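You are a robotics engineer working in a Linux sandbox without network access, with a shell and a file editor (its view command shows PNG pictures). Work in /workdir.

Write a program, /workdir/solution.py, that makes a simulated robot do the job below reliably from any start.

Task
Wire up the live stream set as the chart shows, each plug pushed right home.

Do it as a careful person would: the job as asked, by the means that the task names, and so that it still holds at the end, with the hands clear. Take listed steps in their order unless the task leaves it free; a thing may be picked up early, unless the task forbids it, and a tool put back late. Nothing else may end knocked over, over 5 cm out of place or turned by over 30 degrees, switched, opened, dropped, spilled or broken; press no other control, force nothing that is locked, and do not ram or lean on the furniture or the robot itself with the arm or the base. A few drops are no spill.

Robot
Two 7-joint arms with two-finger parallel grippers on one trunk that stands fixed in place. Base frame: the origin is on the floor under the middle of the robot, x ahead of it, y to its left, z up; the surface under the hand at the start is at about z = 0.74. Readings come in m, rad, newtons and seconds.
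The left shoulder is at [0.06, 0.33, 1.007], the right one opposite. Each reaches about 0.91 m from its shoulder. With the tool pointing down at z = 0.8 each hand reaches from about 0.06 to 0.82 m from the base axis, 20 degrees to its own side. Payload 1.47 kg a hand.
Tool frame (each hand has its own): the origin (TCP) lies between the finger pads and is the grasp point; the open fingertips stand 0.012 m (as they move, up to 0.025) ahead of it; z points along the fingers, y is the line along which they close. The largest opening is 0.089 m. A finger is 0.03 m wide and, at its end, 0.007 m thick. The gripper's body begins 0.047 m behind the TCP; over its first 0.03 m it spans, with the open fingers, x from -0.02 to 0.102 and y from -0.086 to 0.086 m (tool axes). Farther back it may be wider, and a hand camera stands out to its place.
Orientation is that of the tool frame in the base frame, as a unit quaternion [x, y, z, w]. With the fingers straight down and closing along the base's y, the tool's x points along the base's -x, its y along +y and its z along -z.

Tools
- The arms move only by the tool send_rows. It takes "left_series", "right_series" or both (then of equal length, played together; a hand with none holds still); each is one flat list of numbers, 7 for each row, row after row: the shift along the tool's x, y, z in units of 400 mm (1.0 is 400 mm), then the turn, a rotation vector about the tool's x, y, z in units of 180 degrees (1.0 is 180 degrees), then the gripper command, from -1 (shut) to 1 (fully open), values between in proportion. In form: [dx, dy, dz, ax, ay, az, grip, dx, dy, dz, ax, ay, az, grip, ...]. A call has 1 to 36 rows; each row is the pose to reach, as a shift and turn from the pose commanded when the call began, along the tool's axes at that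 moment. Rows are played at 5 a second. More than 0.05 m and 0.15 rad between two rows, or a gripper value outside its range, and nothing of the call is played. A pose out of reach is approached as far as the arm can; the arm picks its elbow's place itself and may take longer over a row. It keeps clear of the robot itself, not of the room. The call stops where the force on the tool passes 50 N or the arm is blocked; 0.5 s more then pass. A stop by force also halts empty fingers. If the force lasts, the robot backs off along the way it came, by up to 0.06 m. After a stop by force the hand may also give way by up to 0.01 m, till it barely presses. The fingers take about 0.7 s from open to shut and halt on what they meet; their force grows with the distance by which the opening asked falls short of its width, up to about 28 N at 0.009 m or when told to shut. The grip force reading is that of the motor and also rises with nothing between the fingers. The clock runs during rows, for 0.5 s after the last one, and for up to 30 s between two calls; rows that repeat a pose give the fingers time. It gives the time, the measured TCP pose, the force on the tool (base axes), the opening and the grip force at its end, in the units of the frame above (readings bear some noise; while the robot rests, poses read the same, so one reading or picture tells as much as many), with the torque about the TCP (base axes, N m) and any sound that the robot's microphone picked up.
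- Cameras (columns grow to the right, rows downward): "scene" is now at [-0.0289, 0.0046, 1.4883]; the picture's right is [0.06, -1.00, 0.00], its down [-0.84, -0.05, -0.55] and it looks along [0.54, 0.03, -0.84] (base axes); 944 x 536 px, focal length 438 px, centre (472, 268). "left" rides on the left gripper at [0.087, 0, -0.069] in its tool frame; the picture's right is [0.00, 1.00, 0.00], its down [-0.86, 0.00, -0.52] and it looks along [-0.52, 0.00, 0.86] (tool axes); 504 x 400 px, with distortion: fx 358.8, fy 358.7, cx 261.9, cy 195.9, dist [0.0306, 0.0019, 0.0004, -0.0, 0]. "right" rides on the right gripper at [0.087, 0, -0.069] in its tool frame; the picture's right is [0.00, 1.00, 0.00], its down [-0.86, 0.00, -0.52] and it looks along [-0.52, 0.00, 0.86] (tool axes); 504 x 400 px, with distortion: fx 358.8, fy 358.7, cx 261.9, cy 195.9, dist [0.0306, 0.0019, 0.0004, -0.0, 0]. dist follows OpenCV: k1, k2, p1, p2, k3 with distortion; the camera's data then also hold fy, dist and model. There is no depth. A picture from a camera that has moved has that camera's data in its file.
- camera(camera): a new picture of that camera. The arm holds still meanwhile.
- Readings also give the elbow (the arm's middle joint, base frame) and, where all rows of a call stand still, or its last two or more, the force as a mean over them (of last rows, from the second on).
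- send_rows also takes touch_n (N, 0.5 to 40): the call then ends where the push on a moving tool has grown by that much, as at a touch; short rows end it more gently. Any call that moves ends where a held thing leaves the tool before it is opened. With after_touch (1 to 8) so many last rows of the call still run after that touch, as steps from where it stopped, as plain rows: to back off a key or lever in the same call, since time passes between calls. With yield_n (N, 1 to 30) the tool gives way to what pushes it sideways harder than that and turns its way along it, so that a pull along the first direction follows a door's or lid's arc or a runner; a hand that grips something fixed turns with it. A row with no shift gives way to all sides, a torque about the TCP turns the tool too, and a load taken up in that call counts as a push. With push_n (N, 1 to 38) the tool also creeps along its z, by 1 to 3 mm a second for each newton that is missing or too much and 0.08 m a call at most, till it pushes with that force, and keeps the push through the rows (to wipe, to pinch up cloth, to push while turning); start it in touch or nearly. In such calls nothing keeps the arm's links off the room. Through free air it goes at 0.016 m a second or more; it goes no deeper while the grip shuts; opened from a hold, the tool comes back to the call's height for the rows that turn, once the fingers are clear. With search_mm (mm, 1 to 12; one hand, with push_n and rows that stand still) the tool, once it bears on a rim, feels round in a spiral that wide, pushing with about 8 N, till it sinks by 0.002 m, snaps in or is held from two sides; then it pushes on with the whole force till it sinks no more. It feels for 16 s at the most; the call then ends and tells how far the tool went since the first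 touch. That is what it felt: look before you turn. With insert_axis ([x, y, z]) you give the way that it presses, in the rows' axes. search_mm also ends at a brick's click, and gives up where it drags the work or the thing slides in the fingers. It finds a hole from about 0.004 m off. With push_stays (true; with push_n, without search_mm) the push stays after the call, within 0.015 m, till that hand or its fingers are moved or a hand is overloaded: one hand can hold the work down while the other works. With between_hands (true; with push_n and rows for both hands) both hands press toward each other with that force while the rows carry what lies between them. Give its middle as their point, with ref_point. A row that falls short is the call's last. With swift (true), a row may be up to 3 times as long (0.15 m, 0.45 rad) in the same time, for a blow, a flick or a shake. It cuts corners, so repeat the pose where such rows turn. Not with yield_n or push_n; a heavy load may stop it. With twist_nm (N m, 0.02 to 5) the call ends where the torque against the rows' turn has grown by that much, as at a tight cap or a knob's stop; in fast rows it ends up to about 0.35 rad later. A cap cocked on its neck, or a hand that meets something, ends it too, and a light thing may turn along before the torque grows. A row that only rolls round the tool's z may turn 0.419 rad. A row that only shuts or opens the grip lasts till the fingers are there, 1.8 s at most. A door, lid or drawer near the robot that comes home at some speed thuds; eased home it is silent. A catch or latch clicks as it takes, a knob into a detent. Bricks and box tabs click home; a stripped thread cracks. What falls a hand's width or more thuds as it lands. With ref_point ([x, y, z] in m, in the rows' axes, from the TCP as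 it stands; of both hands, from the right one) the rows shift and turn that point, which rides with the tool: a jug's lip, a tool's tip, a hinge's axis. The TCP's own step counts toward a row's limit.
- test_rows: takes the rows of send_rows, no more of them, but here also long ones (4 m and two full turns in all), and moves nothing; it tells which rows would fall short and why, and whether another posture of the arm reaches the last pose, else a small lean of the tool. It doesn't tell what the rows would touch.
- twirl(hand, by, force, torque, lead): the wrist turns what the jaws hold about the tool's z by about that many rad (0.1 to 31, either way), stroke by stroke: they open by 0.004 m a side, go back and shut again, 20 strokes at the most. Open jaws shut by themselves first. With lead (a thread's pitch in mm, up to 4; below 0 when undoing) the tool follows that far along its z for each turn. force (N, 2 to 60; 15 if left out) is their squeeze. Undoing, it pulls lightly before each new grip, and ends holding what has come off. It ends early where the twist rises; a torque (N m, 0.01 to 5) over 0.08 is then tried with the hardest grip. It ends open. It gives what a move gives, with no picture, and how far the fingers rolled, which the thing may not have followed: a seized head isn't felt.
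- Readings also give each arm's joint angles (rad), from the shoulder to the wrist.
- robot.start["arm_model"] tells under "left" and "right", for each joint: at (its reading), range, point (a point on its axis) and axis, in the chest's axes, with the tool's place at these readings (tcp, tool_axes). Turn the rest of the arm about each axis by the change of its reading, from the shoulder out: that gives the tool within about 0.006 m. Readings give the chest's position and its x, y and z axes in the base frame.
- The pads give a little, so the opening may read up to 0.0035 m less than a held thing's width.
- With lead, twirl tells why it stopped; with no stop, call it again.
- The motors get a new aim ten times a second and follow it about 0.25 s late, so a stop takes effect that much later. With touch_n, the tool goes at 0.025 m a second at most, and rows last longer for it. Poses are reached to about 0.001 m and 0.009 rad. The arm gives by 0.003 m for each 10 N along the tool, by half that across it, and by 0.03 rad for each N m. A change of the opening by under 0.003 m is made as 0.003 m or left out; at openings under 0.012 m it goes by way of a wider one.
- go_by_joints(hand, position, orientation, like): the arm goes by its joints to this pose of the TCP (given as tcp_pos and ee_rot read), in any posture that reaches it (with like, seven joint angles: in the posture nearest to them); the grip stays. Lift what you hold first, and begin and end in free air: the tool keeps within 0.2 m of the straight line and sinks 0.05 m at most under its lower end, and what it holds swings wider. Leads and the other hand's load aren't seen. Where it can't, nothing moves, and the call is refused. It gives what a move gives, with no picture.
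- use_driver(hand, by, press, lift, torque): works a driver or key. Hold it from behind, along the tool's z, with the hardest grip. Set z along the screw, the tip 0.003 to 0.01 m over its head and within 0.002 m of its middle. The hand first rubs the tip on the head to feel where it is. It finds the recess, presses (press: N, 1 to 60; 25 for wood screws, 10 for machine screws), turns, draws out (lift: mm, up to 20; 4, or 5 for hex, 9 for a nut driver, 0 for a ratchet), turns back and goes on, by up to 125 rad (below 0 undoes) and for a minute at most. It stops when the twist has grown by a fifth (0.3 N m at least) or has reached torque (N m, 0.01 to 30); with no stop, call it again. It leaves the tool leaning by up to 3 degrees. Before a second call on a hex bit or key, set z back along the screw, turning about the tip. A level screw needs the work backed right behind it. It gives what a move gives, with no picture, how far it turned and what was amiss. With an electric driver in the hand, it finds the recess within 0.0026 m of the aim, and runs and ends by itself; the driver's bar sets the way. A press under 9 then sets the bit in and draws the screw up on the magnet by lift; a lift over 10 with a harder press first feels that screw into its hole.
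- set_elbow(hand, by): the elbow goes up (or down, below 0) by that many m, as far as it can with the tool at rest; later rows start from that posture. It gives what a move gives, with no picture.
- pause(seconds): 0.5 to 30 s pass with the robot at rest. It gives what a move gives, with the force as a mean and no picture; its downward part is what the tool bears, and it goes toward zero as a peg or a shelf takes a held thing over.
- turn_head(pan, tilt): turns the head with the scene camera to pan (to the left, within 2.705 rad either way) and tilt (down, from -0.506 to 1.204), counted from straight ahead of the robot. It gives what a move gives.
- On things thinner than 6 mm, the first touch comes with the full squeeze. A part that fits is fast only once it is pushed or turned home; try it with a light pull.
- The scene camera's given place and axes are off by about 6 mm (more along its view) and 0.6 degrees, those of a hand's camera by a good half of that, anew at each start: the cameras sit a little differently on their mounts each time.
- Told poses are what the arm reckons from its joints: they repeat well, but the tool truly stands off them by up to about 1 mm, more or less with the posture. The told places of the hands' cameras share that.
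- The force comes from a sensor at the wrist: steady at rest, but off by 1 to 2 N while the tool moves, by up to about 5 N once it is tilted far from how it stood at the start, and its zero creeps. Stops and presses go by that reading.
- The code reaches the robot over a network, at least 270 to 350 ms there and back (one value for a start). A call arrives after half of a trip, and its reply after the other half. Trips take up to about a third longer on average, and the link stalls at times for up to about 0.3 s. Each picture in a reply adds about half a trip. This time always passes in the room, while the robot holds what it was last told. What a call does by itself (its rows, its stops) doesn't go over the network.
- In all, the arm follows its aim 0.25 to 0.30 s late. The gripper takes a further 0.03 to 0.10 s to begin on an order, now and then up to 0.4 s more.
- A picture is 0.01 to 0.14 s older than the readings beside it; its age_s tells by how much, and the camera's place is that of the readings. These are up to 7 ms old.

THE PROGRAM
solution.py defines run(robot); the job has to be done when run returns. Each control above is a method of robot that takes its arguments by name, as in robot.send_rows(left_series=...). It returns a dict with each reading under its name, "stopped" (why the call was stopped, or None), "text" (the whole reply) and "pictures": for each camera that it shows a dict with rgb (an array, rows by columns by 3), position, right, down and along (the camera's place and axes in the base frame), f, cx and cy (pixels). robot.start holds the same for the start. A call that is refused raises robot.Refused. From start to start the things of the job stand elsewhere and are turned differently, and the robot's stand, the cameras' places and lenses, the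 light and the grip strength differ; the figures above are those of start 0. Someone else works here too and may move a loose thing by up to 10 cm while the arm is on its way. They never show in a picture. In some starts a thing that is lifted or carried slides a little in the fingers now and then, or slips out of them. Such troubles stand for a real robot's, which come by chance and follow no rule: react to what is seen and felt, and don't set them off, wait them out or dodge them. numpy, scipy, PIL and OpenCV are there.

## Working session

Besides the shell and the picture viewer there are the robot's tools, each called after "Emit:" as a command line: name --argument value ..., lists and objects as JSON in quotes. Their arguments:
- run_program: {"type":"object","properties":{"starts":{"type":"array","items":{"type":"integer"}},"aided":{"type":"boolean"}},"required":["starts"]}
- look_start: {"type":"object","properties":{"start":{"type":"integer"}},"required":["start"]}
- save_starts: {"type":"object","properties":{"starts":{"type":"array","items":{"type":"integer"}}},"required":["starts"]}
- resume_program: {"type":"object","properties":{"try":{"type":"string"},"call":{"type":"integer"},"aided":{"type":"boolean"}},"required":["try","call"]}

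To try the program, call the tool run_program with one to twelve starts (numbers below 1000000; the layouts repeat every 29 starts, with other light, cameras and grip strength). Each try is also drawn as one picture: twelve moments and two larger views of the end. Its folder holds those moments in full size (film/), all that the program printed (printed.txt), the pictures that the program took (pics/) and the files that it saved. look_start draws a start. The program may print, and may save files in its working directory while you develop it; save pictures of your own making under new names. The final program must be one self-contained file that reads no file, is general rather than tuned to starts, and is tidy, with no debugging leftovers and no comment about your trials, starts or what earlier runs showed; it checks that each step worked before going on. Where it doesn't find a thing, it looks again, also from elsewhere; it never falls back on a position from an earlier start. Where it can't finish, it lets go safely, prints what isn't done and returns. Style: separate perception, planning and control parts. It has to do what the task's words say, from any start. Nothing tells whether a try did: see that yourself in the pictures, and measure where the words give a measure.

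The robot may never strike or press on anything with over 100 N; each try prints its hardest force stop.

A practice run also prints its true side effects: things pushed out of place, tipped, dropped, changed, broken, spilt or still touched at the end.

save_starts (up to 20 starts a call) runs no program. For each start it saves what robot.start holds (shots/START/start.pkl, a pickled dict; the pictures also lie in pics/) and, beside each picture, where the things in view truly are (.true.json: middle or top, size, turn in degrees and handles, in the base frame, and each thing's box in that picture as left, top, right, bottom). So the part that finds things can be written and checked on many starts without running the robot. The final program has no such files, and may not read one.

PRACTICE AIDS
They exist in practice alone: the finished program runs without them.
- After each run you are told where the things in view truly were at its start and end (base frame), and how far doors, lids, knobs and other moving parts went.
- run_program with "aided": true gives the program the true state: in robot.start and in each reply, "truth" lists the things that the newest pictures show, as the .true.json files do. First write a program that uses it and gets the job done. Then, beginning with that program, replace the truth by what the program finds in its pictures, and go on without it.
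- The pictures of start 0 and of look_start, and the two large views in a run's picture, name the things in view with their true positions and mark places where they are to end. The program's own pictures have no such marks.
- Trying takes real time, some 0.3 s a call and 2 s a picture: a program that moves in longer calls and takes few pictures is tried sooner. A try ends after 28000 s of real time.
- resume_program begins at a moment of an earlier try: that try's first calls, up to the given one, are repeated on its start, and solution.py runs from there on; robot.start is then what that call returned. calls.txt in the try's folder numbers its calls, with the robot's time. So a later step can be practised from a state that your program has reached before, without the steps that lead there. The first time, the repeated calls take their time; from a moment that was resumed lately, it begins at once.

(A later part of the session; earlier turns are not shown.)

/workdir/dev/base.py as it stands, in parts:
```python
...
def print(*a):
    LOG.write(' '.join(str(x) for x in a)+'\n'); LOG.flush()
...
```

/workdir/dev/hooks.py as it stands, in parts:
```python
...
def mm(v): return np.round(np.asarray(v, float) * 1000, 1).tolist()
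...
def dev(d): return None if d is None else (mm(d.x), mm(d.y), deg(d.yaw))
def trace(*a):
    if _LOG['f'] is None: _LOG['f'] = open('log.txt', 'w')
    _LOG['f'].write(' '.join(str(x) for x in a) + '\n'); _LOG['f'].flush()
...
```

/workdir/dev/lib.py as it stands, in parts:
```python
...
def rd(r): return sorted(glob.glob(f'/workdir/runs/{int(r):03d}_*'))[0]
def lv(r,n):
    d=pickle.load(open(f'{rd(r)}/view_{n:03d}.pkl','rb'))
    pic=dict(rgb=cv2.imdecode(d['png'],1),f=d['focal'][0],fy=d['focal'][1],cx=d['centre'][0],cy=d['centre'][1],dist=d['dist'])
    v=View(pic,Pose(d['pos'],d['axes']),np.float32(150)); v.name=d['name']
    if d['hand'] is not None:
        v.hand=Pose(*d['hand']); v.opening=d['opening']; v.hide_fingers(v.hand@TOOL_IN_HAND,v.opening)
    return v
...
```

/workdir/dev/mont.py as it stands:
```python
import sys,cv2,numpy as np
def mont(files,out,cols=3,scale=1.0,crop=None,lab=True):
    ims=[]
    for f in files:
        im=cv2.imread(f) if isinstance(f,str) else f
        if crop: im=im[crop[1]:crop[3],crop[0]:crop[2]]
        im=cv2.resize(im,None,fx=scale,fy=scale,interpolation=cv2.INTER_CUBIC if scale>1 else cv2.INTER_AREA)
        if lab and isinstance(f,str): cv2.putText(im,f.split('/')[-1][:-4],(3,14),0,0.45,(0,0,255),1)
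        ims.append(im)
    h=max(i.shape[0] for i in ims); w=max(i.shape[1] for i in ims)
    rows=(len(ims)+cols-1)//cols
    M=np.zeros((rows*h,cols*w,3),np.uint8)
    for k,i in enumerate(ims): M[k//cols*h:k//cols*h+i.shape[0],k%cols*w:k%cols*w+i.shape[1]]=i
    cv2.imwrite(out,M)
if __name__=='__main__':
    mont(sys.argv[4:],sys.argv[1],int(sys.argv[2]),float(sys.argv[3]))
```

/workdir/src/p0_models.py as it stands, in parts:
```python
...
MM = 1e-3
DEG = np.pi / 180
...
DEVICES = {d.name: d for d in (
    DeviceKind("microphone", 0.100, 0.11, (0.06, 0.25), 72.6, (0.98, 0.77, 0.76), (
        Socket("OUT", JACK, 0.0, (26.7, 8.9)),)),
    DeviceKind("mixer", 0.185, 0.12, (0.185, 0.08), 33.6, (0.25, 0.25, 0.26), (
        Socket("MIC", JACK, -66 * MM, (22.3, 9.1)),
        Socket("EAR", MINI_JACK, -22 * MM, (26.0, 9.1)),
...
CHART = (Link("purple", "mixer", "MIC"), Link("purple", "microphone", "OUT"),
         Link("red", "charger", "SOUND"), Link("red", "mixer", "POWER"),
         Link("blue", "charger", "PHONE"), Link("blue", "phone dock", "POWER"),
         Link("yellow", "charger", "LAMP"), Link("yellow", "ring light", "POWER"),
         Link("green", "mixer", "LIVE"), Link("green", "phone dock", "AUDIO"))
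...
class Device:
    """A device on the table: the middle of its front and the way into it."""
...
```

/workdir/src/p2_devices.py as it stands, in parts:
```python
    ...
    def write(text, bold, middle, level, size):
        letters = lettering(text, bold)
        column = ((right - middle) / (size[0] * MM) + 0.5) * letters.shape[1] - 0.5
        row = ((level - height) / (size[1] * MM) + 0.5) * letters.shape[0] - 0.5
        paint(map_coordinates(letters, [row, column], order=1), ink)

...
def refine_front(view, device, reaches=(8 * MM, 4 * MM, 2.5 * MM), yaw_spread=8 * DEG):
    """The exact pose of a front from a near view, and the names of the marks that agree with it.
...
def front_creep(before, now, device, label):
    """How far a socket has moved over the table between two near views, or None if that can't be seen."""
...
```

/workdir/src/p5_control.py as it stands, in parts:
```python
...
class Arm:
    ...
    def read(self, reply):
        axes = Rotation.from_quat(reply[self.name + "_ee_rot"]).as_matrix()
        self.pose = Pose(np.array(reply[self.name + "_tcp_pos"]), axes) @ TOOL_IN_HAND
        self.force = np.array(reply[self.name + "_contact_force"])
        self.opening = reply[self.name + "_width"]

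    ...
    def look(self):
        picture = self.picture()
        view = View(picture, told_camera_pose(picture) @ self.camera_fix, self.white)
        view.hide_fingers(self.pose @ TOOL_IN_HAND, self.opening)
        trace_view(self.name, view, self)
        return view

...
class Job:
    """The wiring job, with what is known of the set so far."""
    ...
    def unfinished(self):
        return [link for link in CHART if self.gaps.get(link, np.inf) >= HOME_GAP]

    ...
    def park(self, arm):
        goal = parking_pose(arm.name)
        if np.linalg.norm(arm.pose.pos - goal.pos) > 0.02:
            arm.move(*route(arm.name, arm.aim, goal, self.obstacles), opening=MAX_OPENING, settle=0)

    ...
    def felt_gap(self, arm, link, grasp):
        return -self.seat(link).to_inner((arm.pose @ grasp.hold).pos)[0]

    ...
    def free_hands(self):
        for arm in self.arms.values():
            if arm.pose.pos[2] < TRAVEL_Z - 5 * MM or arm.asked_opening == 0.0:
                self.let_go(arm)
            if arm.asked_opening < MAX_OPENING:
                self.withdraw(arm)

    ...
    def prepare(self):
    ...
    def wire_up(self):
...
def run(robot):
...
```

```bash
cd /workdir && sed -n 291,600p src/p5*; cat dev/hooks.py dev/build.py dev/lib.py dev/t15.py
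```

```text
            places = resting_places(self.scene, plug, grasp, self.seat(link), self.obstacles)
            for place, arm in product(places[:9:4], self.arms_for(link)):
                goal = grasp.hand_at(place)
                if clearance(goal, 0.03, self.obstacles) > 5 * MM and arm.can_reach([grasp.pose, goal]):
                    return arm, grasp, place
        return None

    def close_on(self, arm, grasp):
        self.travel(arm, grasp.pose.shifted(0.025 * UP), opening=grasp.opening, settle=2)
        arm.feel_through(grasp.pose, force=6)
        if arm.pose.pos[2] - grasp.pose.pos[2] > 2 * MM:
            raise Setback("the fingers came down on something")
        arm.grip(0.0)
        trace("  width", mm(arm.opening), "z", mm(arm.pose.pos[2] - grasp.pose.pos[2]))
        if arm.opening < 1 * MM:
            raise Setback("the fingers shut on nothing")

    def pick_up(self, arm, plug, grasp):
        """Take a plug firmly. Returns the grasp as it has turned out."""
        self.close_on(arm, grasp)
        if abs(arm.opening - plug.kind.width) > 1 * MM:
            raise Setback("the fingers didn't shut on the plug alone")
        expected = (arm.pose @ grasp.hold).shifted(UP * (grasp.pose.pos[2] - arm.pose.pos[2]))
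        held = measure_held(arm.look(), plug.at(expected))
        if held is None:
            raise Setback("the plug isn't seen between the fingers")
        return replace(grasp, hold=arm.pose.inverse() @ held.pose)

    def put_down(self, arm, grasp, place):
        goal = grasp.hand_at(place)
        goal = Pose(np.r_[goal.pos[:2], TABLE_Z + FINGER_LENGTH + 3 * MM], goal.axes)
        self.travel(arm, goal.shifted(0.015 * UP), step=0.025)
        arm.feel_through(goal, force=4)
        self.let_go(arm)

    def lay_out(self, arm, link, plug, views):
        """Move a plug that can't be taken firmly as it lies: by its body if that is free, else by its cord."""
        cords = cord_tops(views, plug, 0.06)
        plan = self.plan_laying_out(link, plug, cords)
        if plan is None or not plan[1].free:
            views = views + self.look_about(arm, plug.pose.to_outer([-0.10, 0.0, 0.0]), PLUG_LOOKS)
            cords = cord_tops(views, plug, 0.14)
            plan = self.plan_laying_out(link, plug, cords)
        if plan is None:
            raise Setback("no hand can take the plug")
        arm, grasp, place = plan
        trace_grasp(link, arm, plug, grasp, place, cords)
        self.close_on(arm, grasp)
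        self.put_down(arm, grasp, place)

    # ---- Plugging it in

    def sight_socket(self, arm, link, grasp):
        """Carry the plug to its socket, and measure the device from beside it, where the fingers hide little."""
        for left in (0.05, -0.05, 0.07):
            before = self.seat(link).ahead(-link.kind.pin_length - 0.02, left * SIDE[arm.name])
            self.travel(arm, kept_clear(raised(grasp.hand_at(before)), self.obstacles), step=0.03)
            view, known = arm.look(), self.devices[link.device]
            device = measure_device(view, known, 0.11)
            trace("  sight", dev(known), dev(device))
            if device is not None:
                self.devices[link.device] = device
                if np.hypot(device.x - known.x, device.y - known.y) < 0.015:
                    return view
        raise Setback("the socket isn't where it was seen")

    def check_hold(self, arm, link, grasp, view):
        expected = self.seated(link).at(arm.pose @ grasp.hold)
        held = measure_held(view, expected)
        if held is None or abs(arm.opening - link.kind.width) > 1 * MM:
            raise Setback("the plug has slipped")
        if np.linalg.norm(held.middle - expected.middle) > 2 * MM or abs(expected.pose.change_to(held.pose)[4]) > 5 * DEG:
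            raise Setback("the plug has slid in the fingers")

    def felt_gap(self, arm, link, grasp):
        return -self.seat(link).to_inner((arm.pose @ grasp.hold).pos)[0]

    def watch_gap(self, arm, link, grasp, reference):
        """Look how far the held plug is from home. The reference is a view and the device as it stood in it."""
        view, (earlier, device) = arm.look(), reference
        creep = front_creep(earlier, view, device, link.label)
        if creep is not None:
            self.devices[link.device] = replace(device, x=device.x + creep[0], y=device.y + creep[1])
        felt = self.felt_gap(arm, link, grasp)
        seen = measure_gap(view, self.seated(link), felt)
        trace("  watch creep", creep is not None and mm(creep[:2]), "felt", mm(felt), "seen", seen and mm(seen), "snap", arm.snapped)
        return felt if seen is None else seen

    def push(self, arm, link, grasp, advance, swings):
        force = -arm.force @ self.seat(link).axes[:, 0]
        load = np.clip(PUSH_FORCE - force, 0.0, PUSH_FORCE) / ARM_STIFFNESS
        advance = min(advance, (MAX_PUSH_FORCE - force) / ARM_STIFFNESS if force > PUSH_FORCE else advance)
        poses = stroke(link.kind, arm.aim @ grasp.hold, load, advance, swings)
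        if arm.play([grasp.hand_at(pose) for pose in poses]):
            raise Setback("the push was stopped")

    def work_home(self, arm, link, grasp, earlier):
        """Rock and push the held plug on until it snaps home or gains no more. Returns the gap that is left."""
        kind, reference, idle = link.kind, (earlier, self.devices[link.device]), 0
        gap, progress = self.felt_gap(arm, link, grasp), 4 * MM if kind.is_round else 1 * MM
        for _ in range(10):
            self.push(arm, link, grasp, np.clip(progress, 0.0, max(gap, 0.0)) + 0.8 * MM, 3)
            if arm.snapped:
                self.push(arm, link, grasp, 0.8 * MM, 1)
                return min(self.watch_gap(arm, link, grasp, reference), 0.0)
            before, gap = gap, self.watch_gap(arm, link, grasp, reference)
            progress = before - gap
            idle = idle + 1 if progress < 0.35 * MM else 0
            if idle >= (4 if has_entered(kind, gap) else 2) or gap < -6 * MM:
                break
        return gap

    def plug_in(self, arm, link, grasp):
        kind = link.kind
        self.check_hold(arm, link, grasp, self.sight_socket(arm, link, grasp))
        for attempt, offset in enumerate(AIM_OFFSETS):
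            far, near, close, home = (grasp.hand_at(self.seat(link).ahead(-gap, *offset))
                                      for gap in (*(kind.pin_length + np.array([13, 6, 3]) * MM), 0.0))
            arm.move(*([raised(far)] if attempt == 0 else []), far, near, step=0.02, settle=2)
            view = arm.look()
            self.check_hold(arm, link, grasp, view)
            arm.snapped = False
            arm.feel_through(close, home, force=6)
            gap = self.felt_gap(arm, link, grasp)
            trace("  touch", mm(offset), "depth", mm(kind.pin_length - gap), "at", mm(self.seat(link).to_inner((arm.pose @ grasp.hold).pos)))
            if gap < kind.pin_length - 1.5 * MM or kind is USB_C:
                gap = self.work_home(arm, link, grasp, view)
            if has_entered(kind, gap):
                self.gaps[link] = max(gap, 0.0)
                self.let_go(arm)
                return
        raise Setback("the plug doesn't find the socket")

    def lay_aside(self, arm, link, grasp):
        """Put a plug that is still in the fingers back on the table."""
        if arm.opening > 6 * MM:
            arm.move(arm.aim.shifted(-0.015 * heading(arm.aim.yaw)), step=5 * MM, settle=0)
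            places = resting_places(self.scene, self.seated(link), grasp, self.seat(link), self.obstacles)
            self.put_down(arm, grasp, places[0] if places else grasp.pose @ grasp.hold)

    def connect(self, link, rough):
        """Take a loose plug to its socket."""
        looker = self.arms[hand_for(self.seat(link).pos + rough.middle)]
        plug, views = self.examine(looker, rough)
        if plug.kind is not link.kind:
            link = next(other for other in self.empty_links(link.lead) if other.kind is plug.kind)
        cords = cord_tops(views, plug, 0.06)
        plan = self.plan_firm_grasp(link, plug, cords)
        if plan is None:
            self.lay_out(looker, link, plug, views)
            raise Setback("the plug had to be laid out first")
        arm, grasp = plan
        trace_grasp(link, arm, plug, grasp, None, cords)
        grasp = self.pick_up(arm, plug, grasp)
        try:
            self.plug_in(arm, link, grasp)
        except Setback:
            self.lay_aside(arm, link, grasp)
            raise

    # ---- Checking

    def inspect(self, link):
        """Look how far a plug is in its socket, and note it."""
        for distance, left in ((0.03, 0.0), (0.04, 0.04), (0.04, -0.04)):
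            seat = self.seat(link)
            pose = front_look_pose(seat.ahead(0.0, left).pos, seat.yaw, distance, self.obstacles)
            view = self.look_from(self.arms[hand_for(seat.pos)], pose)
            device = measure_device(view, self.devices[link.device], 0.03)
            trace("inspect", link, dev(self.devices[link.device]), dev(device))
            if device is None:
                continue
            self.devices[link.device] = device
            gaps = (measure_gap(view, self.seated(link), expected)
                    for expected in (self.gaps[link], *np.arange(0.0, link.kind.pin_length, 4 * MM)))
            gap = next((gap for gap in gaps if gap is not None), None)
            if gap is not None:
                self.gaps[link] = max(gap, 0.0)
                return
        if device is None:
            raise Setback("the socket can't be seen")
        del self.gaps[link]

    def press_again(self, link):
        """Grip a plug that is partly in its socket, and work it home."""
        self.inspect(link)
        if self.gaps.get(link, 0.0) < HOME_GAP:
            return
        arm, plug = self.arms_for(link)[0], self.seat(link).ahead(-self.gaps[link])
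        for lean in LEANS:
            grasp = socket_grasp(link.kind, plug, lean)
            if arm.can_reach([grasp.hand_at(pose) for pose in rocked_poses(link.kind, self.seat(link))]):
                break
        self.close_on(arm, grasp)
        arm.snapped = False
        self.gaps[link] = max(self.work_home(arm, link, grasp, arm.look()), 0.0)
        self.let_go(arm)

    # ---- The whole job

    def attempt(self, links, action, *arguments):
        """Do a step for some links and return its result. After a setback, count it and free the hands."""
        try:
            return action(*arguments)
        except Setback as setback:
            trace("SETBACK", [str(link) for link in links], setback)
            self.setbacks.update(links)
            self.free_hands()
        return None

    def free_hands(self):
        for arm in self.arms.values():
            if arm.pose.pos[2] < TRAVEL_Z - 5 * MM or arm.asked_opening == 0.0:
                self.let_go(arm)
            if arm.asked_opening < MAX_OPENING:
                self.withdraw(arm)

    def step(self, links):
        """Bring one of these links nearer to being made."""
        started = [link for link in links if link in self.gaps]
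        if started:
            self.setbacks[started[0]] += 1
            self.attempt([], self.press_again, started[0])
            return
        choice = self.attempt(links, self.choose_plug, links)
        if choice is not None:
            link, plug = choice
            trace("NEXT", link)
            self.attempt([link], self.connect, link, plug)
            self.doubts.append(plug)

    def prepare(self):
        self.robot.turn_head(pan=0.0, tilt=0.9)
        for arm in self.arms.values():
            arm.move(level_hand([0.38, 0.30 * SIDE[arm.name], 0.98]), settle=0)
        for arm in self.arms.values():
            arm.calibrate()
        self.look_at_scene()
        self.survey(DEVICES)

    def wire_up(self):
        checked = False
        while True:
            links = [link for link in self.unfinished() if self.setbacks[link] < MAX_SETBACKS]
            if links:
                self.step(links)
                checked = False
            elif checked:
                return
            else:
                self.attempt([], self.look_round)
                for link in sorted(self.gaps, key=lambda link: -self.seat(link).pos[1]):
                    self.attempt([link], self.inspect, link)
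                checked = True


def run(robot):
    job = Job(robot)
    try:
        job.prepare()
        job.wire_up()
    except (Setback, robot.Refused) as trouble:
        print("Stopped:", trouble)
    job.free_hands()
    for arm in job.arms.values():
        job.park(arm)
    for link in job.unfinished():
        print("Not done:", link)


# ---- dev hooks
import pickle as _pickle, time as _time
np.set_printoptions(suppress=True, linewidth=200)
_LOG = {'f': None, 'n': 0, 't': 0.0, 'truth': None}
def mm(v): return np.round(np.asarray(v, float) * 1000, 1).tolist()
def deg(v): return np.round(np.asarray(v, float) / DEG, 1).tolist()
def dev(d): return None if d is None else (mm(d.x), mm(d.y), deg(d.yaw))
def trace(*a):
    if _LOG['f'] is None: _LOG['f'] = open('log.txt', 'w')
    _LOG['f'].write(' '.join(str(x) for x in a) + '\n'); _LOG['f'].flush()
def trace_reply(arm, goal, reply):
    _LOG['t'] = reply['time']
    extra = [(k, v) for k, v in reply.items() if not k.startswith(('left', 'right', 'chest', 'head', 'text', 'pict', 'time', 'truth', 'stops')) and v is not None]
    extra += [(k, v) for k, v in reply.items() if 'reach' in k]
    e = goal.change_to(arm.pose)
    trace('      .', arm.name[0], reply['time'], mm(arm.pose.pos), deg(hand_angles(arm.name, arm.pose)), 'err', mm(e[:3]), deg(np.linalg.norm(e[3:])), 'F', np.round(arm.force @ arm.pose.axes, 1).tolist(), 'w', mm(arm.opening), str(extra)[:130] if extra else '')
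def trace_view(name, view, arm):
    _LOG['n'] += 1
    trace('      view', _LOG['n'], name)
    rgb = np.clip(view.rgb * 150, 0, 255).round().astype(np.uint8)
    _pickle.dump(dict(name=name, png=cv2.imencode('.png', rgb)[1], pos=view.pose.pos, axes=view.pose.axes, focal=view.focal, centre=view.centre, dist=view.distortion,
                      hand=arm and (arm.pose.pos, arm.pose.axes), opening=arm and arm.opening), open('view_%03d.pkl' % _LOG['n'], 'wb'))
def trace_grasp(link, arm, plug, grasp, place, cords):
    trace('  grasp', link, arm.name, 'firm' if grasp.firm else 'LOOSE' if grasp.free else 'BLOCKED', 'cost %.1f' % grasp.cost, 'open', mm(grasp.opening), 'angles', deg(hand_angles(arm.name, grasp.pose)), 'hold', mm(grasp.hold.pos), 'place', place and mm(place.pos))
    _pickle.dump(dict(lead=plug.lead, kind=plug.kind.name, plug=(plug.pose.pos, plug.pose.axes), hand=(grasp.pose.pos, grasp.pose.axes), opening=grasp.opening, cords=np.vstack(list(cords.values()))), open('grasp_%03d.pkl' % _LOG['n'], 'wb'))
import sys,glob,re
src=''.join(open(f).read() for f in sorted(glob.glob('/workdir/src/p*.py')))
if len(sys.argv)>1 and sys.argv[1]=='final':
    src=''.join(l for l in src.splitlines(True) if not re.match(r'\s*trace(_\w+)?\(',l))
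else:
    src+=open('/workdir/dev/hooks.py').read()
compile(src,'solution.py','exec')
open('/workdir/solution.py','w').write(src); print(len(src.splitlines()),'lines')
import glob,sys,pickle,time,json
sys.path.insert(0,'/workdir/dev')
from mont import mont
for f in sorted(glob.glob('/workdir/src/p*.py'))+['/workdir/dev/hooks.py']: exec(compile(open(f).read(),f,'exec'))
np.set_printoptions(suppress=True,precision=4,linewidth=200)
def trace(*a): print(*a)
KINDS={k.name:k for k in (JACK,MINI_JACK,BARREL,USB_A,USB_C)}
def rd(r): return sorted(glob.glob(f'/workdir/runs/{int(r):03d}_*'))[0]
def lv(r,n):
    d=pickle.load(open(f'{rd(r)}/view_{n:03d}.pkl','rb'))
    pic=dict(rgb=cv2.imdecode(d['png'],1),f=d['focal'][0],fy=d['focal'][1],cx=d['centre'][0],cy=d['centre'][1],dist=d['dist'])
    v=View(pic,Pose(d['pos'],d['axes']),np.float32(150)); v.name=d['name']
    if d['hand'] is not None:
        v.hand=Pose(*d['hand']); v.opening=d['opening']; v.hide_fingers(v.hand@TOOL_IN_HAND,v.opening)
    return v
def show(v): return np.ascontiguousarray(np.clip(v.rgb[:,:,::-1]*200,0,255).astype(np.uint8))
from lib import *
import re
# creep tracking on run 16
L=open(rd(16)+'/log.txt').read().splitlines(); last=None; ref=None; link=None
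for i,l in enumerate(L[:640]):
    m=re.match(r'      view (\d+)',l)
    if m: last=int(m[1])
    if l.startswith('NEXT'): link=next(k for k in CHART if str(k)==l[5:])
    m=re.match(r'  sight .*\((.*), (.*), (.*)\)$',l)
    if m: d=Device(DEVICES[link.device],float(m[1])*MM,float(m[2])*MM,float(m[3])*DEG)
    if l.startswith('  touch'): ref=lv(16,last); print(link)
    if l.startswith('  watch'):
        _t=trace; o=[]; trace=lambda *a:o.append(a); c=front_creep(ref,lv(16,last),d,link.label); trace=_t
        m=re.match(r'  watch (\d) \((.*), (.*), (.*)\) f',l)
        old=m and mm(Device(d.kind,float(m[2])*MM,float(m[3])*MM,float(m[4])*DEG).seat(link.label).pos[:2]-d.seat(link.label).pos[:2])
        print('  ',c is not None and mm(c[:2]),o and o[0][1:],old,end=';')
```

```bash
cd /workdir/dev && python3 t15.py 2>&1 | cut -c1-900; grep -n "NEXT\|touch\|watch" ../runs/016_start0/log.txt | head -30; cat vv.py; nproc; free -g
```

```text
purple lead to mixer MIC
  creep 0.78 0.2
   [0.7, 0.0] [] [0.4, -0.3];  creep 0.78 0.2
   [0.7, 0.4] [] [0.5, 0.2];  creep 0.76 0.2
   [0.8, 2.5] [] [1.1, 2.2];  creep 0.78 0.2
   [1.1, 2.0] [] [1.1, 1.7];  creep 0.81 0.2
   [2.0, 2.1] [] [2.1, 1.5];  creep 0.84 0.2
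   [2.4, 2.0] [] [2.3, 1.4];  creep 0.81 0.2
   [2.9, 2.1] [] [2.8, 1.4];  creep 0.83 0.2
   [3.8, 2.2] [] [3.9, 1.2];  creep 0.83 0.2
   [4.1, 2.6] [] [4.1, 1.6];  creep 0.82 0.2
   [4.5, 2.4] [] [4.5, 1.2];purple lead to microphone OUT
  creep 0.39 0.17
   False [] [0.7, -0.1];  creep 0.35 0.17
   False [] [1.1, 0.1];  creep 0.32 0.17
   False [] [0.8, 0.3];  creep 0.34 0.17
   False [] [0.8, 0.4];  creep 0.34 0.17
   False [] [0.6, 1.1];  creep 0.33 0.17
   False [] [0.8, 2.0];  creep 0.38 0.17
   False [] [1.3, 2.9];  creep 0.37 0.17
   False [] [1.5, 3.4];  creep 0.38 0.17
   False [] [2.0, 3.5];red lead to charger SOUND
  creep 0.77 0.28
   [0.3, 0.2] [] [0.3, -0.0];  creep 0.78 0.28
   [0.2, -0.1] [] [0.3, -0.3];  creep 0.84 0.28
   [0.1, 0.5] [] [0.2, 0.2];  creep 0.84 0.28
   [0.1, 0.1] [] [0.3, -0.1];  creep 0.86 0.28
   [0.4, 0.2] [] [0.4, -0.1];red lead to mixer POWER
  creep 0.92 0.38
   [0.1, 0.1] [] [-0.1, 0.4];  creep 0.92 0.38
   [0.1, -0.1] [] [-0.1, 0.1];  creep 0.93 0.38
   [0.1, 0.1] [] [-0.1, 0.4];  creep 0.93 0.38
   [0.1, 0.1] [] [-0.1, 0.4];  creep 0.91 0.38
   [0.3, -0.0] [] [0.1, 0.2];  creep 0.84 0.38
   [0.8, 0.1] [] [0.8, -0.0];  creep 0.77 0.38
   [1.5, 0.1] [] [1.3, -0.3];  creep 0.73 0.38
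   [1.8, 0.0] [] [1.6, -0.5];blue lead to charger PHONE
blue lead to charger PHONE
blue lead to charger PHONE
blue lead to charger PHONE
blue lead to charger PHONE
  creep 0.77 0.25
   [0.5, 0.1] [] [1.2, 0.1];  creep 0.76 0.25
   [0.0, 0.0] [] [0.7, 0.0];  creep 0.81 0.25
   [0.5, -0.2] [] [1.2, -0.3];  creep 0.86 0.25
   [0.4, -0.2] [] [0.9, -0.2];  creep 0.86 0.25
   [-0.0, -0.2] [] None;  creep 0.89 0.25
   [0.6, -0.2] [] None;blue lead to phone dock POWER
  creep 0.82 0.29
   [0.4, 0.1] [] [0.8, 0.1];  creep 0.82 0.29
   [0.3, 0.0] [] [0.4, 0.1];  creep 0.84 0.29
   [0.4, -0.0] [] [0.3, 0.0];  creep 0.83 0.29
   [0.3, -0.1] [] [0.1, 0.0];  creep 0.82 0.29
   [0.8, -0.0] [] [0.3, 0.2];yellow lead to charger LAMP
yellow lead to charger LAMP
  creep 0.71 0.13
   [1.2, -0.4] [] [1.3, -0.5];  creep 0.76 0.13
   [1.2, -1.3] [] [4.9, 1.2];  creep 0.68 0.13
   [1.2, -2.0] [] None;  creep 0.7 0.13
   [2.1, -2.0] [] None;  creep 0.64 0.13
   [2.6, -2.5] [] None;  creep 0.61 0.13
   [3.4, -3.1] [] None;yellow lead to ring light POWER
  creep 0.78 0.35
   [0.4, 0.2] [] [2.9, 2.0];  creep 0.79 0.35
   [0.3, -0.0] [] [3.3, 2.6];  creep 0.79 0.35
   [0.5, 0.0] [] [1.1, -0.2];  creep 0.8 0.35
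   [-0.2, 0.1] [] [0.6, -0.3];green lead to phone dock AUDIO
  creep 0.72 0.18
   [0.2, 0.2] [] None;  creep 0.75 0.18
   [0.3, 0.1] [] None;  creep 0.77 0.18
   [0.4, 0.5] [] None;  creep 0.75 0.18
   [0.6, 2.2] [] None;  creep 0.73 0.18
   [0.7, 3.1] [] None;  creep 0.75 0.18
   [0.9, 3.5] [] None;  creep 0.71 0.18
   [1.4, 4.1] [] [2.6, 3.9];  creep 0.74 0.18
   [1.6, 4.0] [] None;
36:NEXT purple lead to mixer MIC
60:  touch [0.0, 0.0] depth 17.5 at [-12.5, -0.2, -0.4]
63:  watch 6 (619.1, 130.4, -0.5) felt 12.8 seen 13.0 snap False
67:  watch 6 (619.0, 130.9, -0.7) felt 12.1 seen 12.3 snap False
71:  watch 6 (619.0, 132.9, -1.2) felt 11.2 seen 11.3 snap False
75:  watch 6 (619.3, 132.4, -0.9) felt 10.1 seen 10.7 snap False
79:  watch 6 (620.2, 132.2, -1.0) felt 9.2 seen 9.6 snap False
83:  watch 6 (620.5, 132.1, -0.9) felt 7.2 seen 7.4 snap False
87:  watch 6 (620.9, 132.1, -1.0) felt 4.8 seen 5.2 snap False
91:  watch 6 (621.9, 131.9, -1.1) felt 2.8 seen 2.9 snap False
95:  watch 6 (622.1, 132.3, -1.1) felt -0.2 seen 0.2 snap True
99:  watch 6 (622.4, 131.9, -1.2) felt -0.3 seen -0.1 snap True
110:NEXT purple lead to microphone OUT
134:  touch [0.0, 0.0] depth 13.6 at [-16.4, -0.5, 0.1]
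137:  watch 3 (644.5, 312.7, 20.6) felt 17.0 seen 17.1 snap False
141:  watch 3 (644.9, 312.9, 20.2) felt 15.8 seen 16.1 snap False
145:  watch 3 (644.6, 313.1, 20.3) felt 13.9 seen 14.4 snap False
149:  watch 3 (644.6, 313.2, 20.4) felt 12.1 seen 12.4 snap False
153:  watch 3 (644.4, 313.9, 19.9) felt 10.4 seen 10.7 snap False
157:  watch 3 (644.6, 314.8, 19.9) felt 8.2 seen 8.2 snap False
161:  watch 2 (645.1, 315.7, 20.1) felt 5.7 seen 5.8 snap False
165:  watch 3 (645.3, 316.2, 20.3) felt 2.7 seen 2.4 snap False
169:  watch 2 (645.8, 316.3, 20.4) felt -0.3 seen -0.7 snap True
179:NEXT red lead to charger SOUND
204:  touch [0.0, 0.0] depth 4.3 at [-3.7, -0.8, 0.1]
207:  watch 6 (591.1, -65.6, -9.0) felt 4.0 seen 4.1 snap False
211:  watch 6 (591.1, -65.9, -9.0) felt 3.8 seen 3.9 snap False
215:  watch 6 (591.0, -65.4, -9.0) felt 2.4 seen 3.0 snap False
219:  watch 5 (591.0, -65.7, -9.1) felt 1.1 seen 1.4 snap False
223:  watch 5 (591.2, -65.7, -9.0) felt -1.0 seen -0.8 snap True
from lib import *
r=sys.argv[1]; ims=[]
for n in sys.argv[2:]:
    v=lv(r,int(n)); im=show(v); im=np.ascontiguousarray(im[130:410,220:724] if v.name=='scene' else im[::-1,::-1]); cv2.putText(im,n,(5,20),0,0.7,(0,0,255),2); ims.append(im)
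mont(ims,'../v/b.png',min(3,len(ims)),1.0)
2
               total        used        free      shared  buff/cache   available
Mem:               3           0           3           0           0           3
Swap:              0           0           0
```

```bash
cd /workdir/dev && sed -n 125,172p ../runs/016_start0/log.txt | grep view | head -4; sed -n 125,172p ../runs/016_start0/log.txt | grep view | tail -1; python3 vv.py 16 $(sed -n 125,172p ../runs/016_start0/log.txt | grep view | awk '{print $2}' | sed -n '1p;2p;3p;$p')
```

```text
      view 29 left
      view 30 left
      view 31 left
      view 32 left
      view 39 left
```

View /workdir/v/b.png

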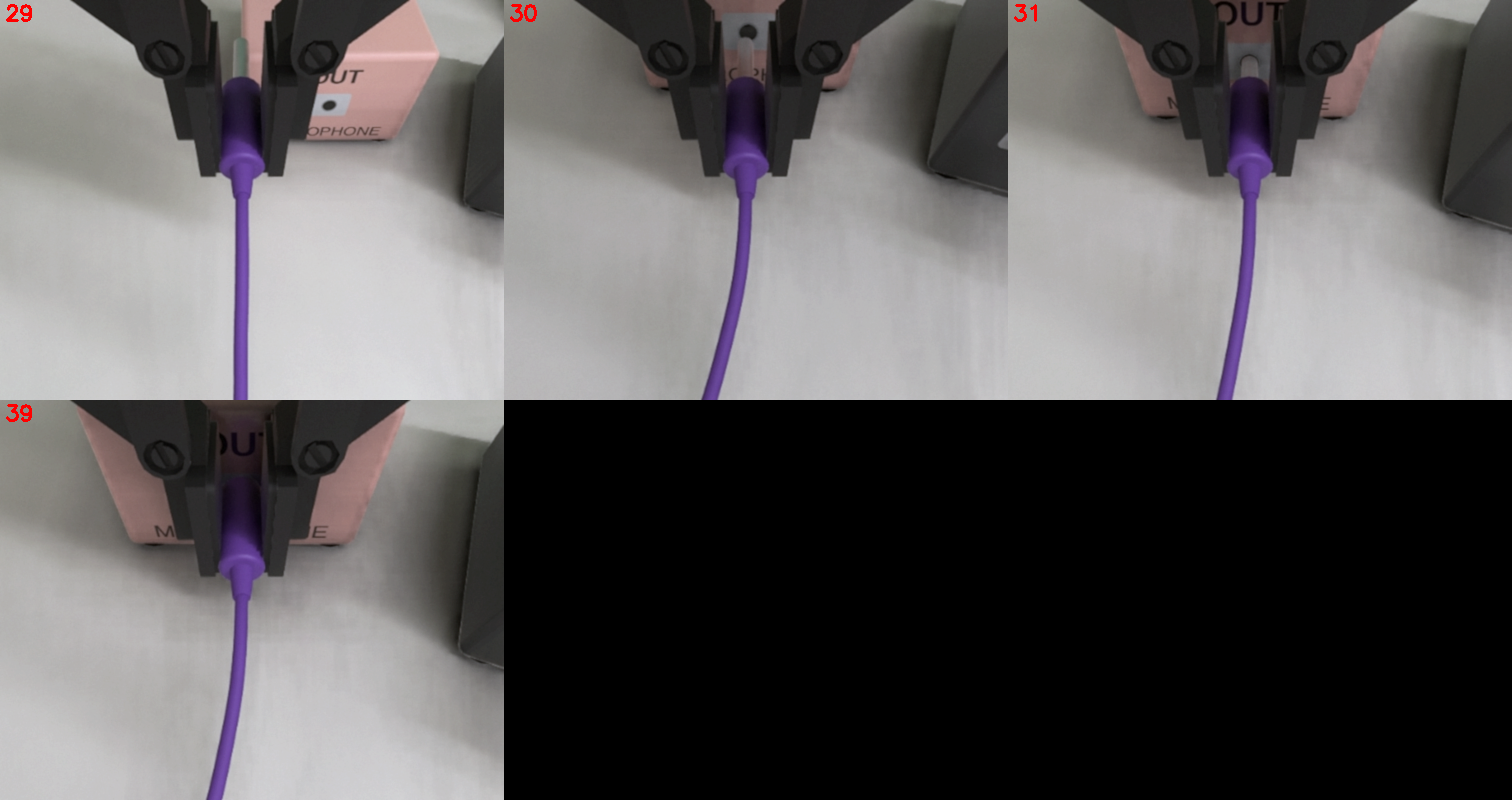

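```bash
cd /workdir/dev && cat > t15.py <<'E'
from lib import *
import re
L=open(rd(16)+'/log.txt').read().splitlines(); last=None; ref=None; link=None
import lib
for i,l in enumerate(L[:640]):
    m=re.match(r'      view (\d+)',l)
    if m: last=int(m[1])
    if l.startswith('NEXT'): link=next(k for k in CHART if str(k)==l[5:])
    m=re.match(r'  sight .*\((.*), (.*), (.*)\)$',l)
    if m: d=Device(DEVICES[link.device],float(m[1])*MM,float(m[2])*MM,float(m[3])*DEG); sight=lv(16,last)
    if l.startswith('  touch'): ref=lv(16,last); print(link)
    if l.startswith('  watch'):
        o=[]; lib.trace=lambda *a:o.append(a[1:]); v=lv(16,last); c=front_creep(ref,v,d,link.label); c2=front_creep(sight,v,d,link.label)
        print('  ',c is not None and mm(c[:2]),c2 is not None and mm(c2[:2]),o)
E
python3 t15.py
```

```text
purple lead to mixer MIC
   [0.7, 0.0] False [(0.78, 0.2), (0.45, 0.73)]
   [0.7, 0.4] False [(0.78, 0.2), (0.38, 0.73)]
   [0.8, 2.5] [-0.2, 1.4] [(0.76, 0.2), (0.62, 0.73)]
   [1.1, 2.0] [-0.2, 1.4] [(0.78, 0.2), (0.72, 0.73)]
   [2.0, 2.1] [0.4, 1.7] [(0.81, 0.2), (0.72, 0.73)]
   [2.4, 2.0] [1.5, 1.4] [(0.84, 0.2), (0.82, 0.73)]
   [2.9, 2.1] [2.1, 2.0] [(0.81, 0.2), (0.81, 0.73)]
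   [3.8, 2.2] [2.9, 2.0] [(0.83, 0.2), (0.81, 0.73)]
   [4.1, 2.6] [3.0, 2.4] [(0.83, 0.2), (0.76, 0.73)]
   [4.5, 2.4] [3.3, 2.1] [(0.82, 0.2), (0.76, 0.73)]
purple lead to microphone OUT
   False False [(0.39, 0.17), (0.07, 0.56)]
   False False [(0.35, 0.17), (0.07, 0.56)]
   False False [(0.32, 0.17), (0.08, 0.56)]
   False False [(0.34, 0.17), (0.21, 0.56)]
   False False [(0.34, 0.17), (0.23, 0.56)]
   False False [(0.33, 0.17), (0.26, 0.56)]
   False False [(0.38, 0.17), (0.34, 0.56)]
   False False [(0.37, 0.17), (0.37, 0.56)]
   False False [(0.38, 0.17), (0.39, 0.56)]
red lead to charger SOUND
   [0.3, 0.2] [0.1, -0.1] [(0.77, 0.28), (0.74, 0.79)]
   [0.2, -0.1] [-0.0, -0.4] [(0.78, 0.28), (0.74, 0.79)]
   [0.1, 0.5] [-0.1, 0.1] [(0.84, 0.28), (0.82, 0.79)]
   [0.1, 0.1] [-0.0, -0.2] [(0.84, 0.28), (0.82, 0.79)]
   [0.4, 0.2] [0.2, -0.1] [(0.86, 0.28), (0.85, 0.79)]
red lead to mixer POWER
   [0.1, 0.1] [-0.1, -0.2] [(0.92, 0.38), (0.83, 0.62)]
   [0.1, -0.1] [-0.1, -0.2] [(0.92, 0.38), (0.84, 0.62)]
   [0.1, 0.1] [-0.2, 0.2] [(0.93, 0.38), (0.84, 0.62)]
   [0.1, 0.1] [-0.1, 0.3] [(0.93, 0.38), (0.86, 0.62)]
   [0.3, -0.0] [0.1, 0.1] [(0.91, 0.38), (0.87, 0.62)]
   [0.8, 0.1] [0.8, 0.2] [(0.84, 0.38), (0.85, 0.62)]
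   [1.5, 0.1] [1.5, 0.0] [(0.77, 0.38), (0.85, 0.62)]
   [1.8, 0.0] [1.8, -0.2] [(0.73, 0.38), (0.81, 0.62)]
blue lead to charger PHONE
blue lead to charger PHONE
blue lead to charger PHONE
blue lead to charger PHONE
blue lead to charger PHONE
   [0.5, 0.1] False [(0.77, 0.25), (0.0, 0.49)]
   [0.0, 0.0] False [(0.76, 0.25), (0.0, 0.49)]
   [0.5, -0.2] False [(0.81, 0.25), (0.0, 0.49)]
   [0.4, -0.2] False [(0.86, 0.25), (-0.0, 0.49)]
   [-0.0, -0.2] False [(0.86, 0.25), (-0.0, 0.49)]
   [0.6, -0.2] False [(0.89, 0.25), (-0.0, 0.49)]
blue lead to phone dock POWER
   [0.4, 0.1] [0.4, 0.1] [(0.82, 0.29), (0.78, 0.81)]
   [0.3, 0.0] [0.3, 0.1] [(0.82, 0.29), (0.79, 0.81)]
   [0.4, -0.0] [0.4, 0.1] [(0.84, 0.29), (0.81, 0.81)]
   [0.3, -0.1] [0.4, 0.0] [(0.83, 0.29), (0.81, 0.81)]
   [0.8, -0.0] [0.9, 0.0] [(0.82, 0.29), (0.82, 0.81)]
yellow lead to charger LAMP
yellow lead to charger LAMP
   [1.2, -0.4] False [(0.71, 0.13), (0.0, 0.72)]
   [1.2, -1.3] False [(0.76, 0.13), (0.0, 0.72)]
   [1.2, -2.0] False [(0.68, 0.13), (0.0, 0.72)]
   [2.1, -2.0] False [(0.7, 0.13), (0.04, 0.72)]
   [2.6, -2.5] False [(0.64, 0.13), (0.04, 0.72)]
   [3.4, -3.1] False [(0.61, 0.13), (0.05, 0.72)]
yellow lead to ring light POWER
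   [0.4, 0.2] [0.0, 0.3] [(0.78, 0.35), (0.61, 0.64)]
   [0.3, -0.0] [0.0, 0.1] [(0.79, 0.35), (0.65, 0.64)]
   [0.5, 0.0] [-0.0, 0.3] [(0.79, 0.35), (0.66, 0.64)]
   [-0.2, 0.1] [-0.8, -1.3] [(0.8, 0.35), (0.52, 0.64)]
green lead to phone dock AUDIO
   [0.2, 0.2] False [(0.72, 0.18), (0.0, 0.52)]
   [0.3, 0.1] False [(0.75, 0.18), (0.0, 0.52)]
   [0.4, 0.5] False [(0.77, 0.18), (-0.0, 0.52)]
   [0.6, 2.2] False [(0.75, 0.18), (0.0, 0.52)]
   [0.7, 3.1] False [(0.73, 0.18), (0.0, 0.52)]
   [0.9, 3.5] False [(0.75, 0.18), (0.0, 0.52)]
   [1.4, 4.1] False [(0.71, 0.18), (-0.0, 0.52)]
   [1.6, 4.0] False [(0.74, 0.18), (0.0, 0.52)]
```

```bash
cd /workdir && python3 - <<'E'
p='src/p5_control.py'; s=open(p).read()
old=s[s.index("        view, (earlier, device) = arm.look(), reference"):s.index("        felt = self.felt_gap(arm, link, grasp)\n        seen")]
new='''        view, (earlier, device) = arm.look(), reference
        creep = front_creep(earlier, view, device, link.label)
        if creep is not None:
            device = replace(device, x=device.x + creep[0], y=device.y + creep[1])
        else:
            device, _ = refine_front(view, self.devices[link.device], (4 * MM, 2.5 * MM), 1 * DEG)
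        self.devices[link.device] = device or self.devices[link.device]
'''
s=s.replace(old,new)
s=s.replace('''trace("  watch creep", creep is not None and mm(creep[:2]), "felt"''','''trace("  watch creep", creep is not None and mm(creep[:2]), dev(device), "felt"''')
old=s[s.index("def run(robot):"):]
new='''def run(robot):
    job = Job(robot)
    for stage in (job.do, job.stand_clear):
        try:
            stage()
        except (Setback, robot.Refused) as trouble:
            print("Stopped:", trouble)
    for link in job.unfinished():
        print("Not done:", link)
'''
s=s.replace(old,new)
s=s.replace('''    def wire_up(self):
        checked = False
''','''    def stand_clear(self):
        self.free_hands()
        for arm in self.arms.values():
            self.park(arm)

    def do(self):
        self.prepare()
        checked = False
''')
open(p,'w').write(s)
E
tail -50 src/p5_control.py; python3 dev/build.py
```

```text
            self.setbacks[started[0]] += 1
            self.attempt([], self.press_again, started[0])
            return
        choice = self.attempt(links, self.choose_plug, links)
        if choice is not None:
            link, plug = choice
            trace("NEXT", link)
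            self.attempt([link], self.connect, link, plug)
            self.doubts.append(plug)

    def prepare(self):
        self.robot.turn_head(pan=0.0, tilt=0.9)
        for arm in self.arms.values():
            arm.move(level_hand([0.38, 0.30 * SIDE[arm.name], 0.98]), settle=0)
        for arm in self.arms.values():
            arm.calibrate()
        self.look_at_scene()
        self.survey(DEVICES)

    def stand_clear(self):
        self.free_hands()
        for arm in self.arms.values():
            self.park(arm)

    def do(self):
        self.prepare()
        checked = False
        while True:
            links = [link for link in self.unfinished() if self.setbacks[link] < MAX_SETBACKS]
            if links:
                self.step(links)
                checked = False
            elif checked:
                return
            else:
                self.attempt([], self.look_round)
                for link in sorted(self.gaps, key=lambda link: -self.seat(link).pos[1]):
                    self.attempt([link], self.inspect, link)
                checked = True


def run(robot):
    job = Job(robot)
    for stage in (job.do, job.stand_clear):
        try:
            stage()
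        except (Setback, robot.Refused) as trouble:
            print("Stopped:", trouble)
    for link in job.unfinished():
        print("Not done:", link)
1745 lines
```

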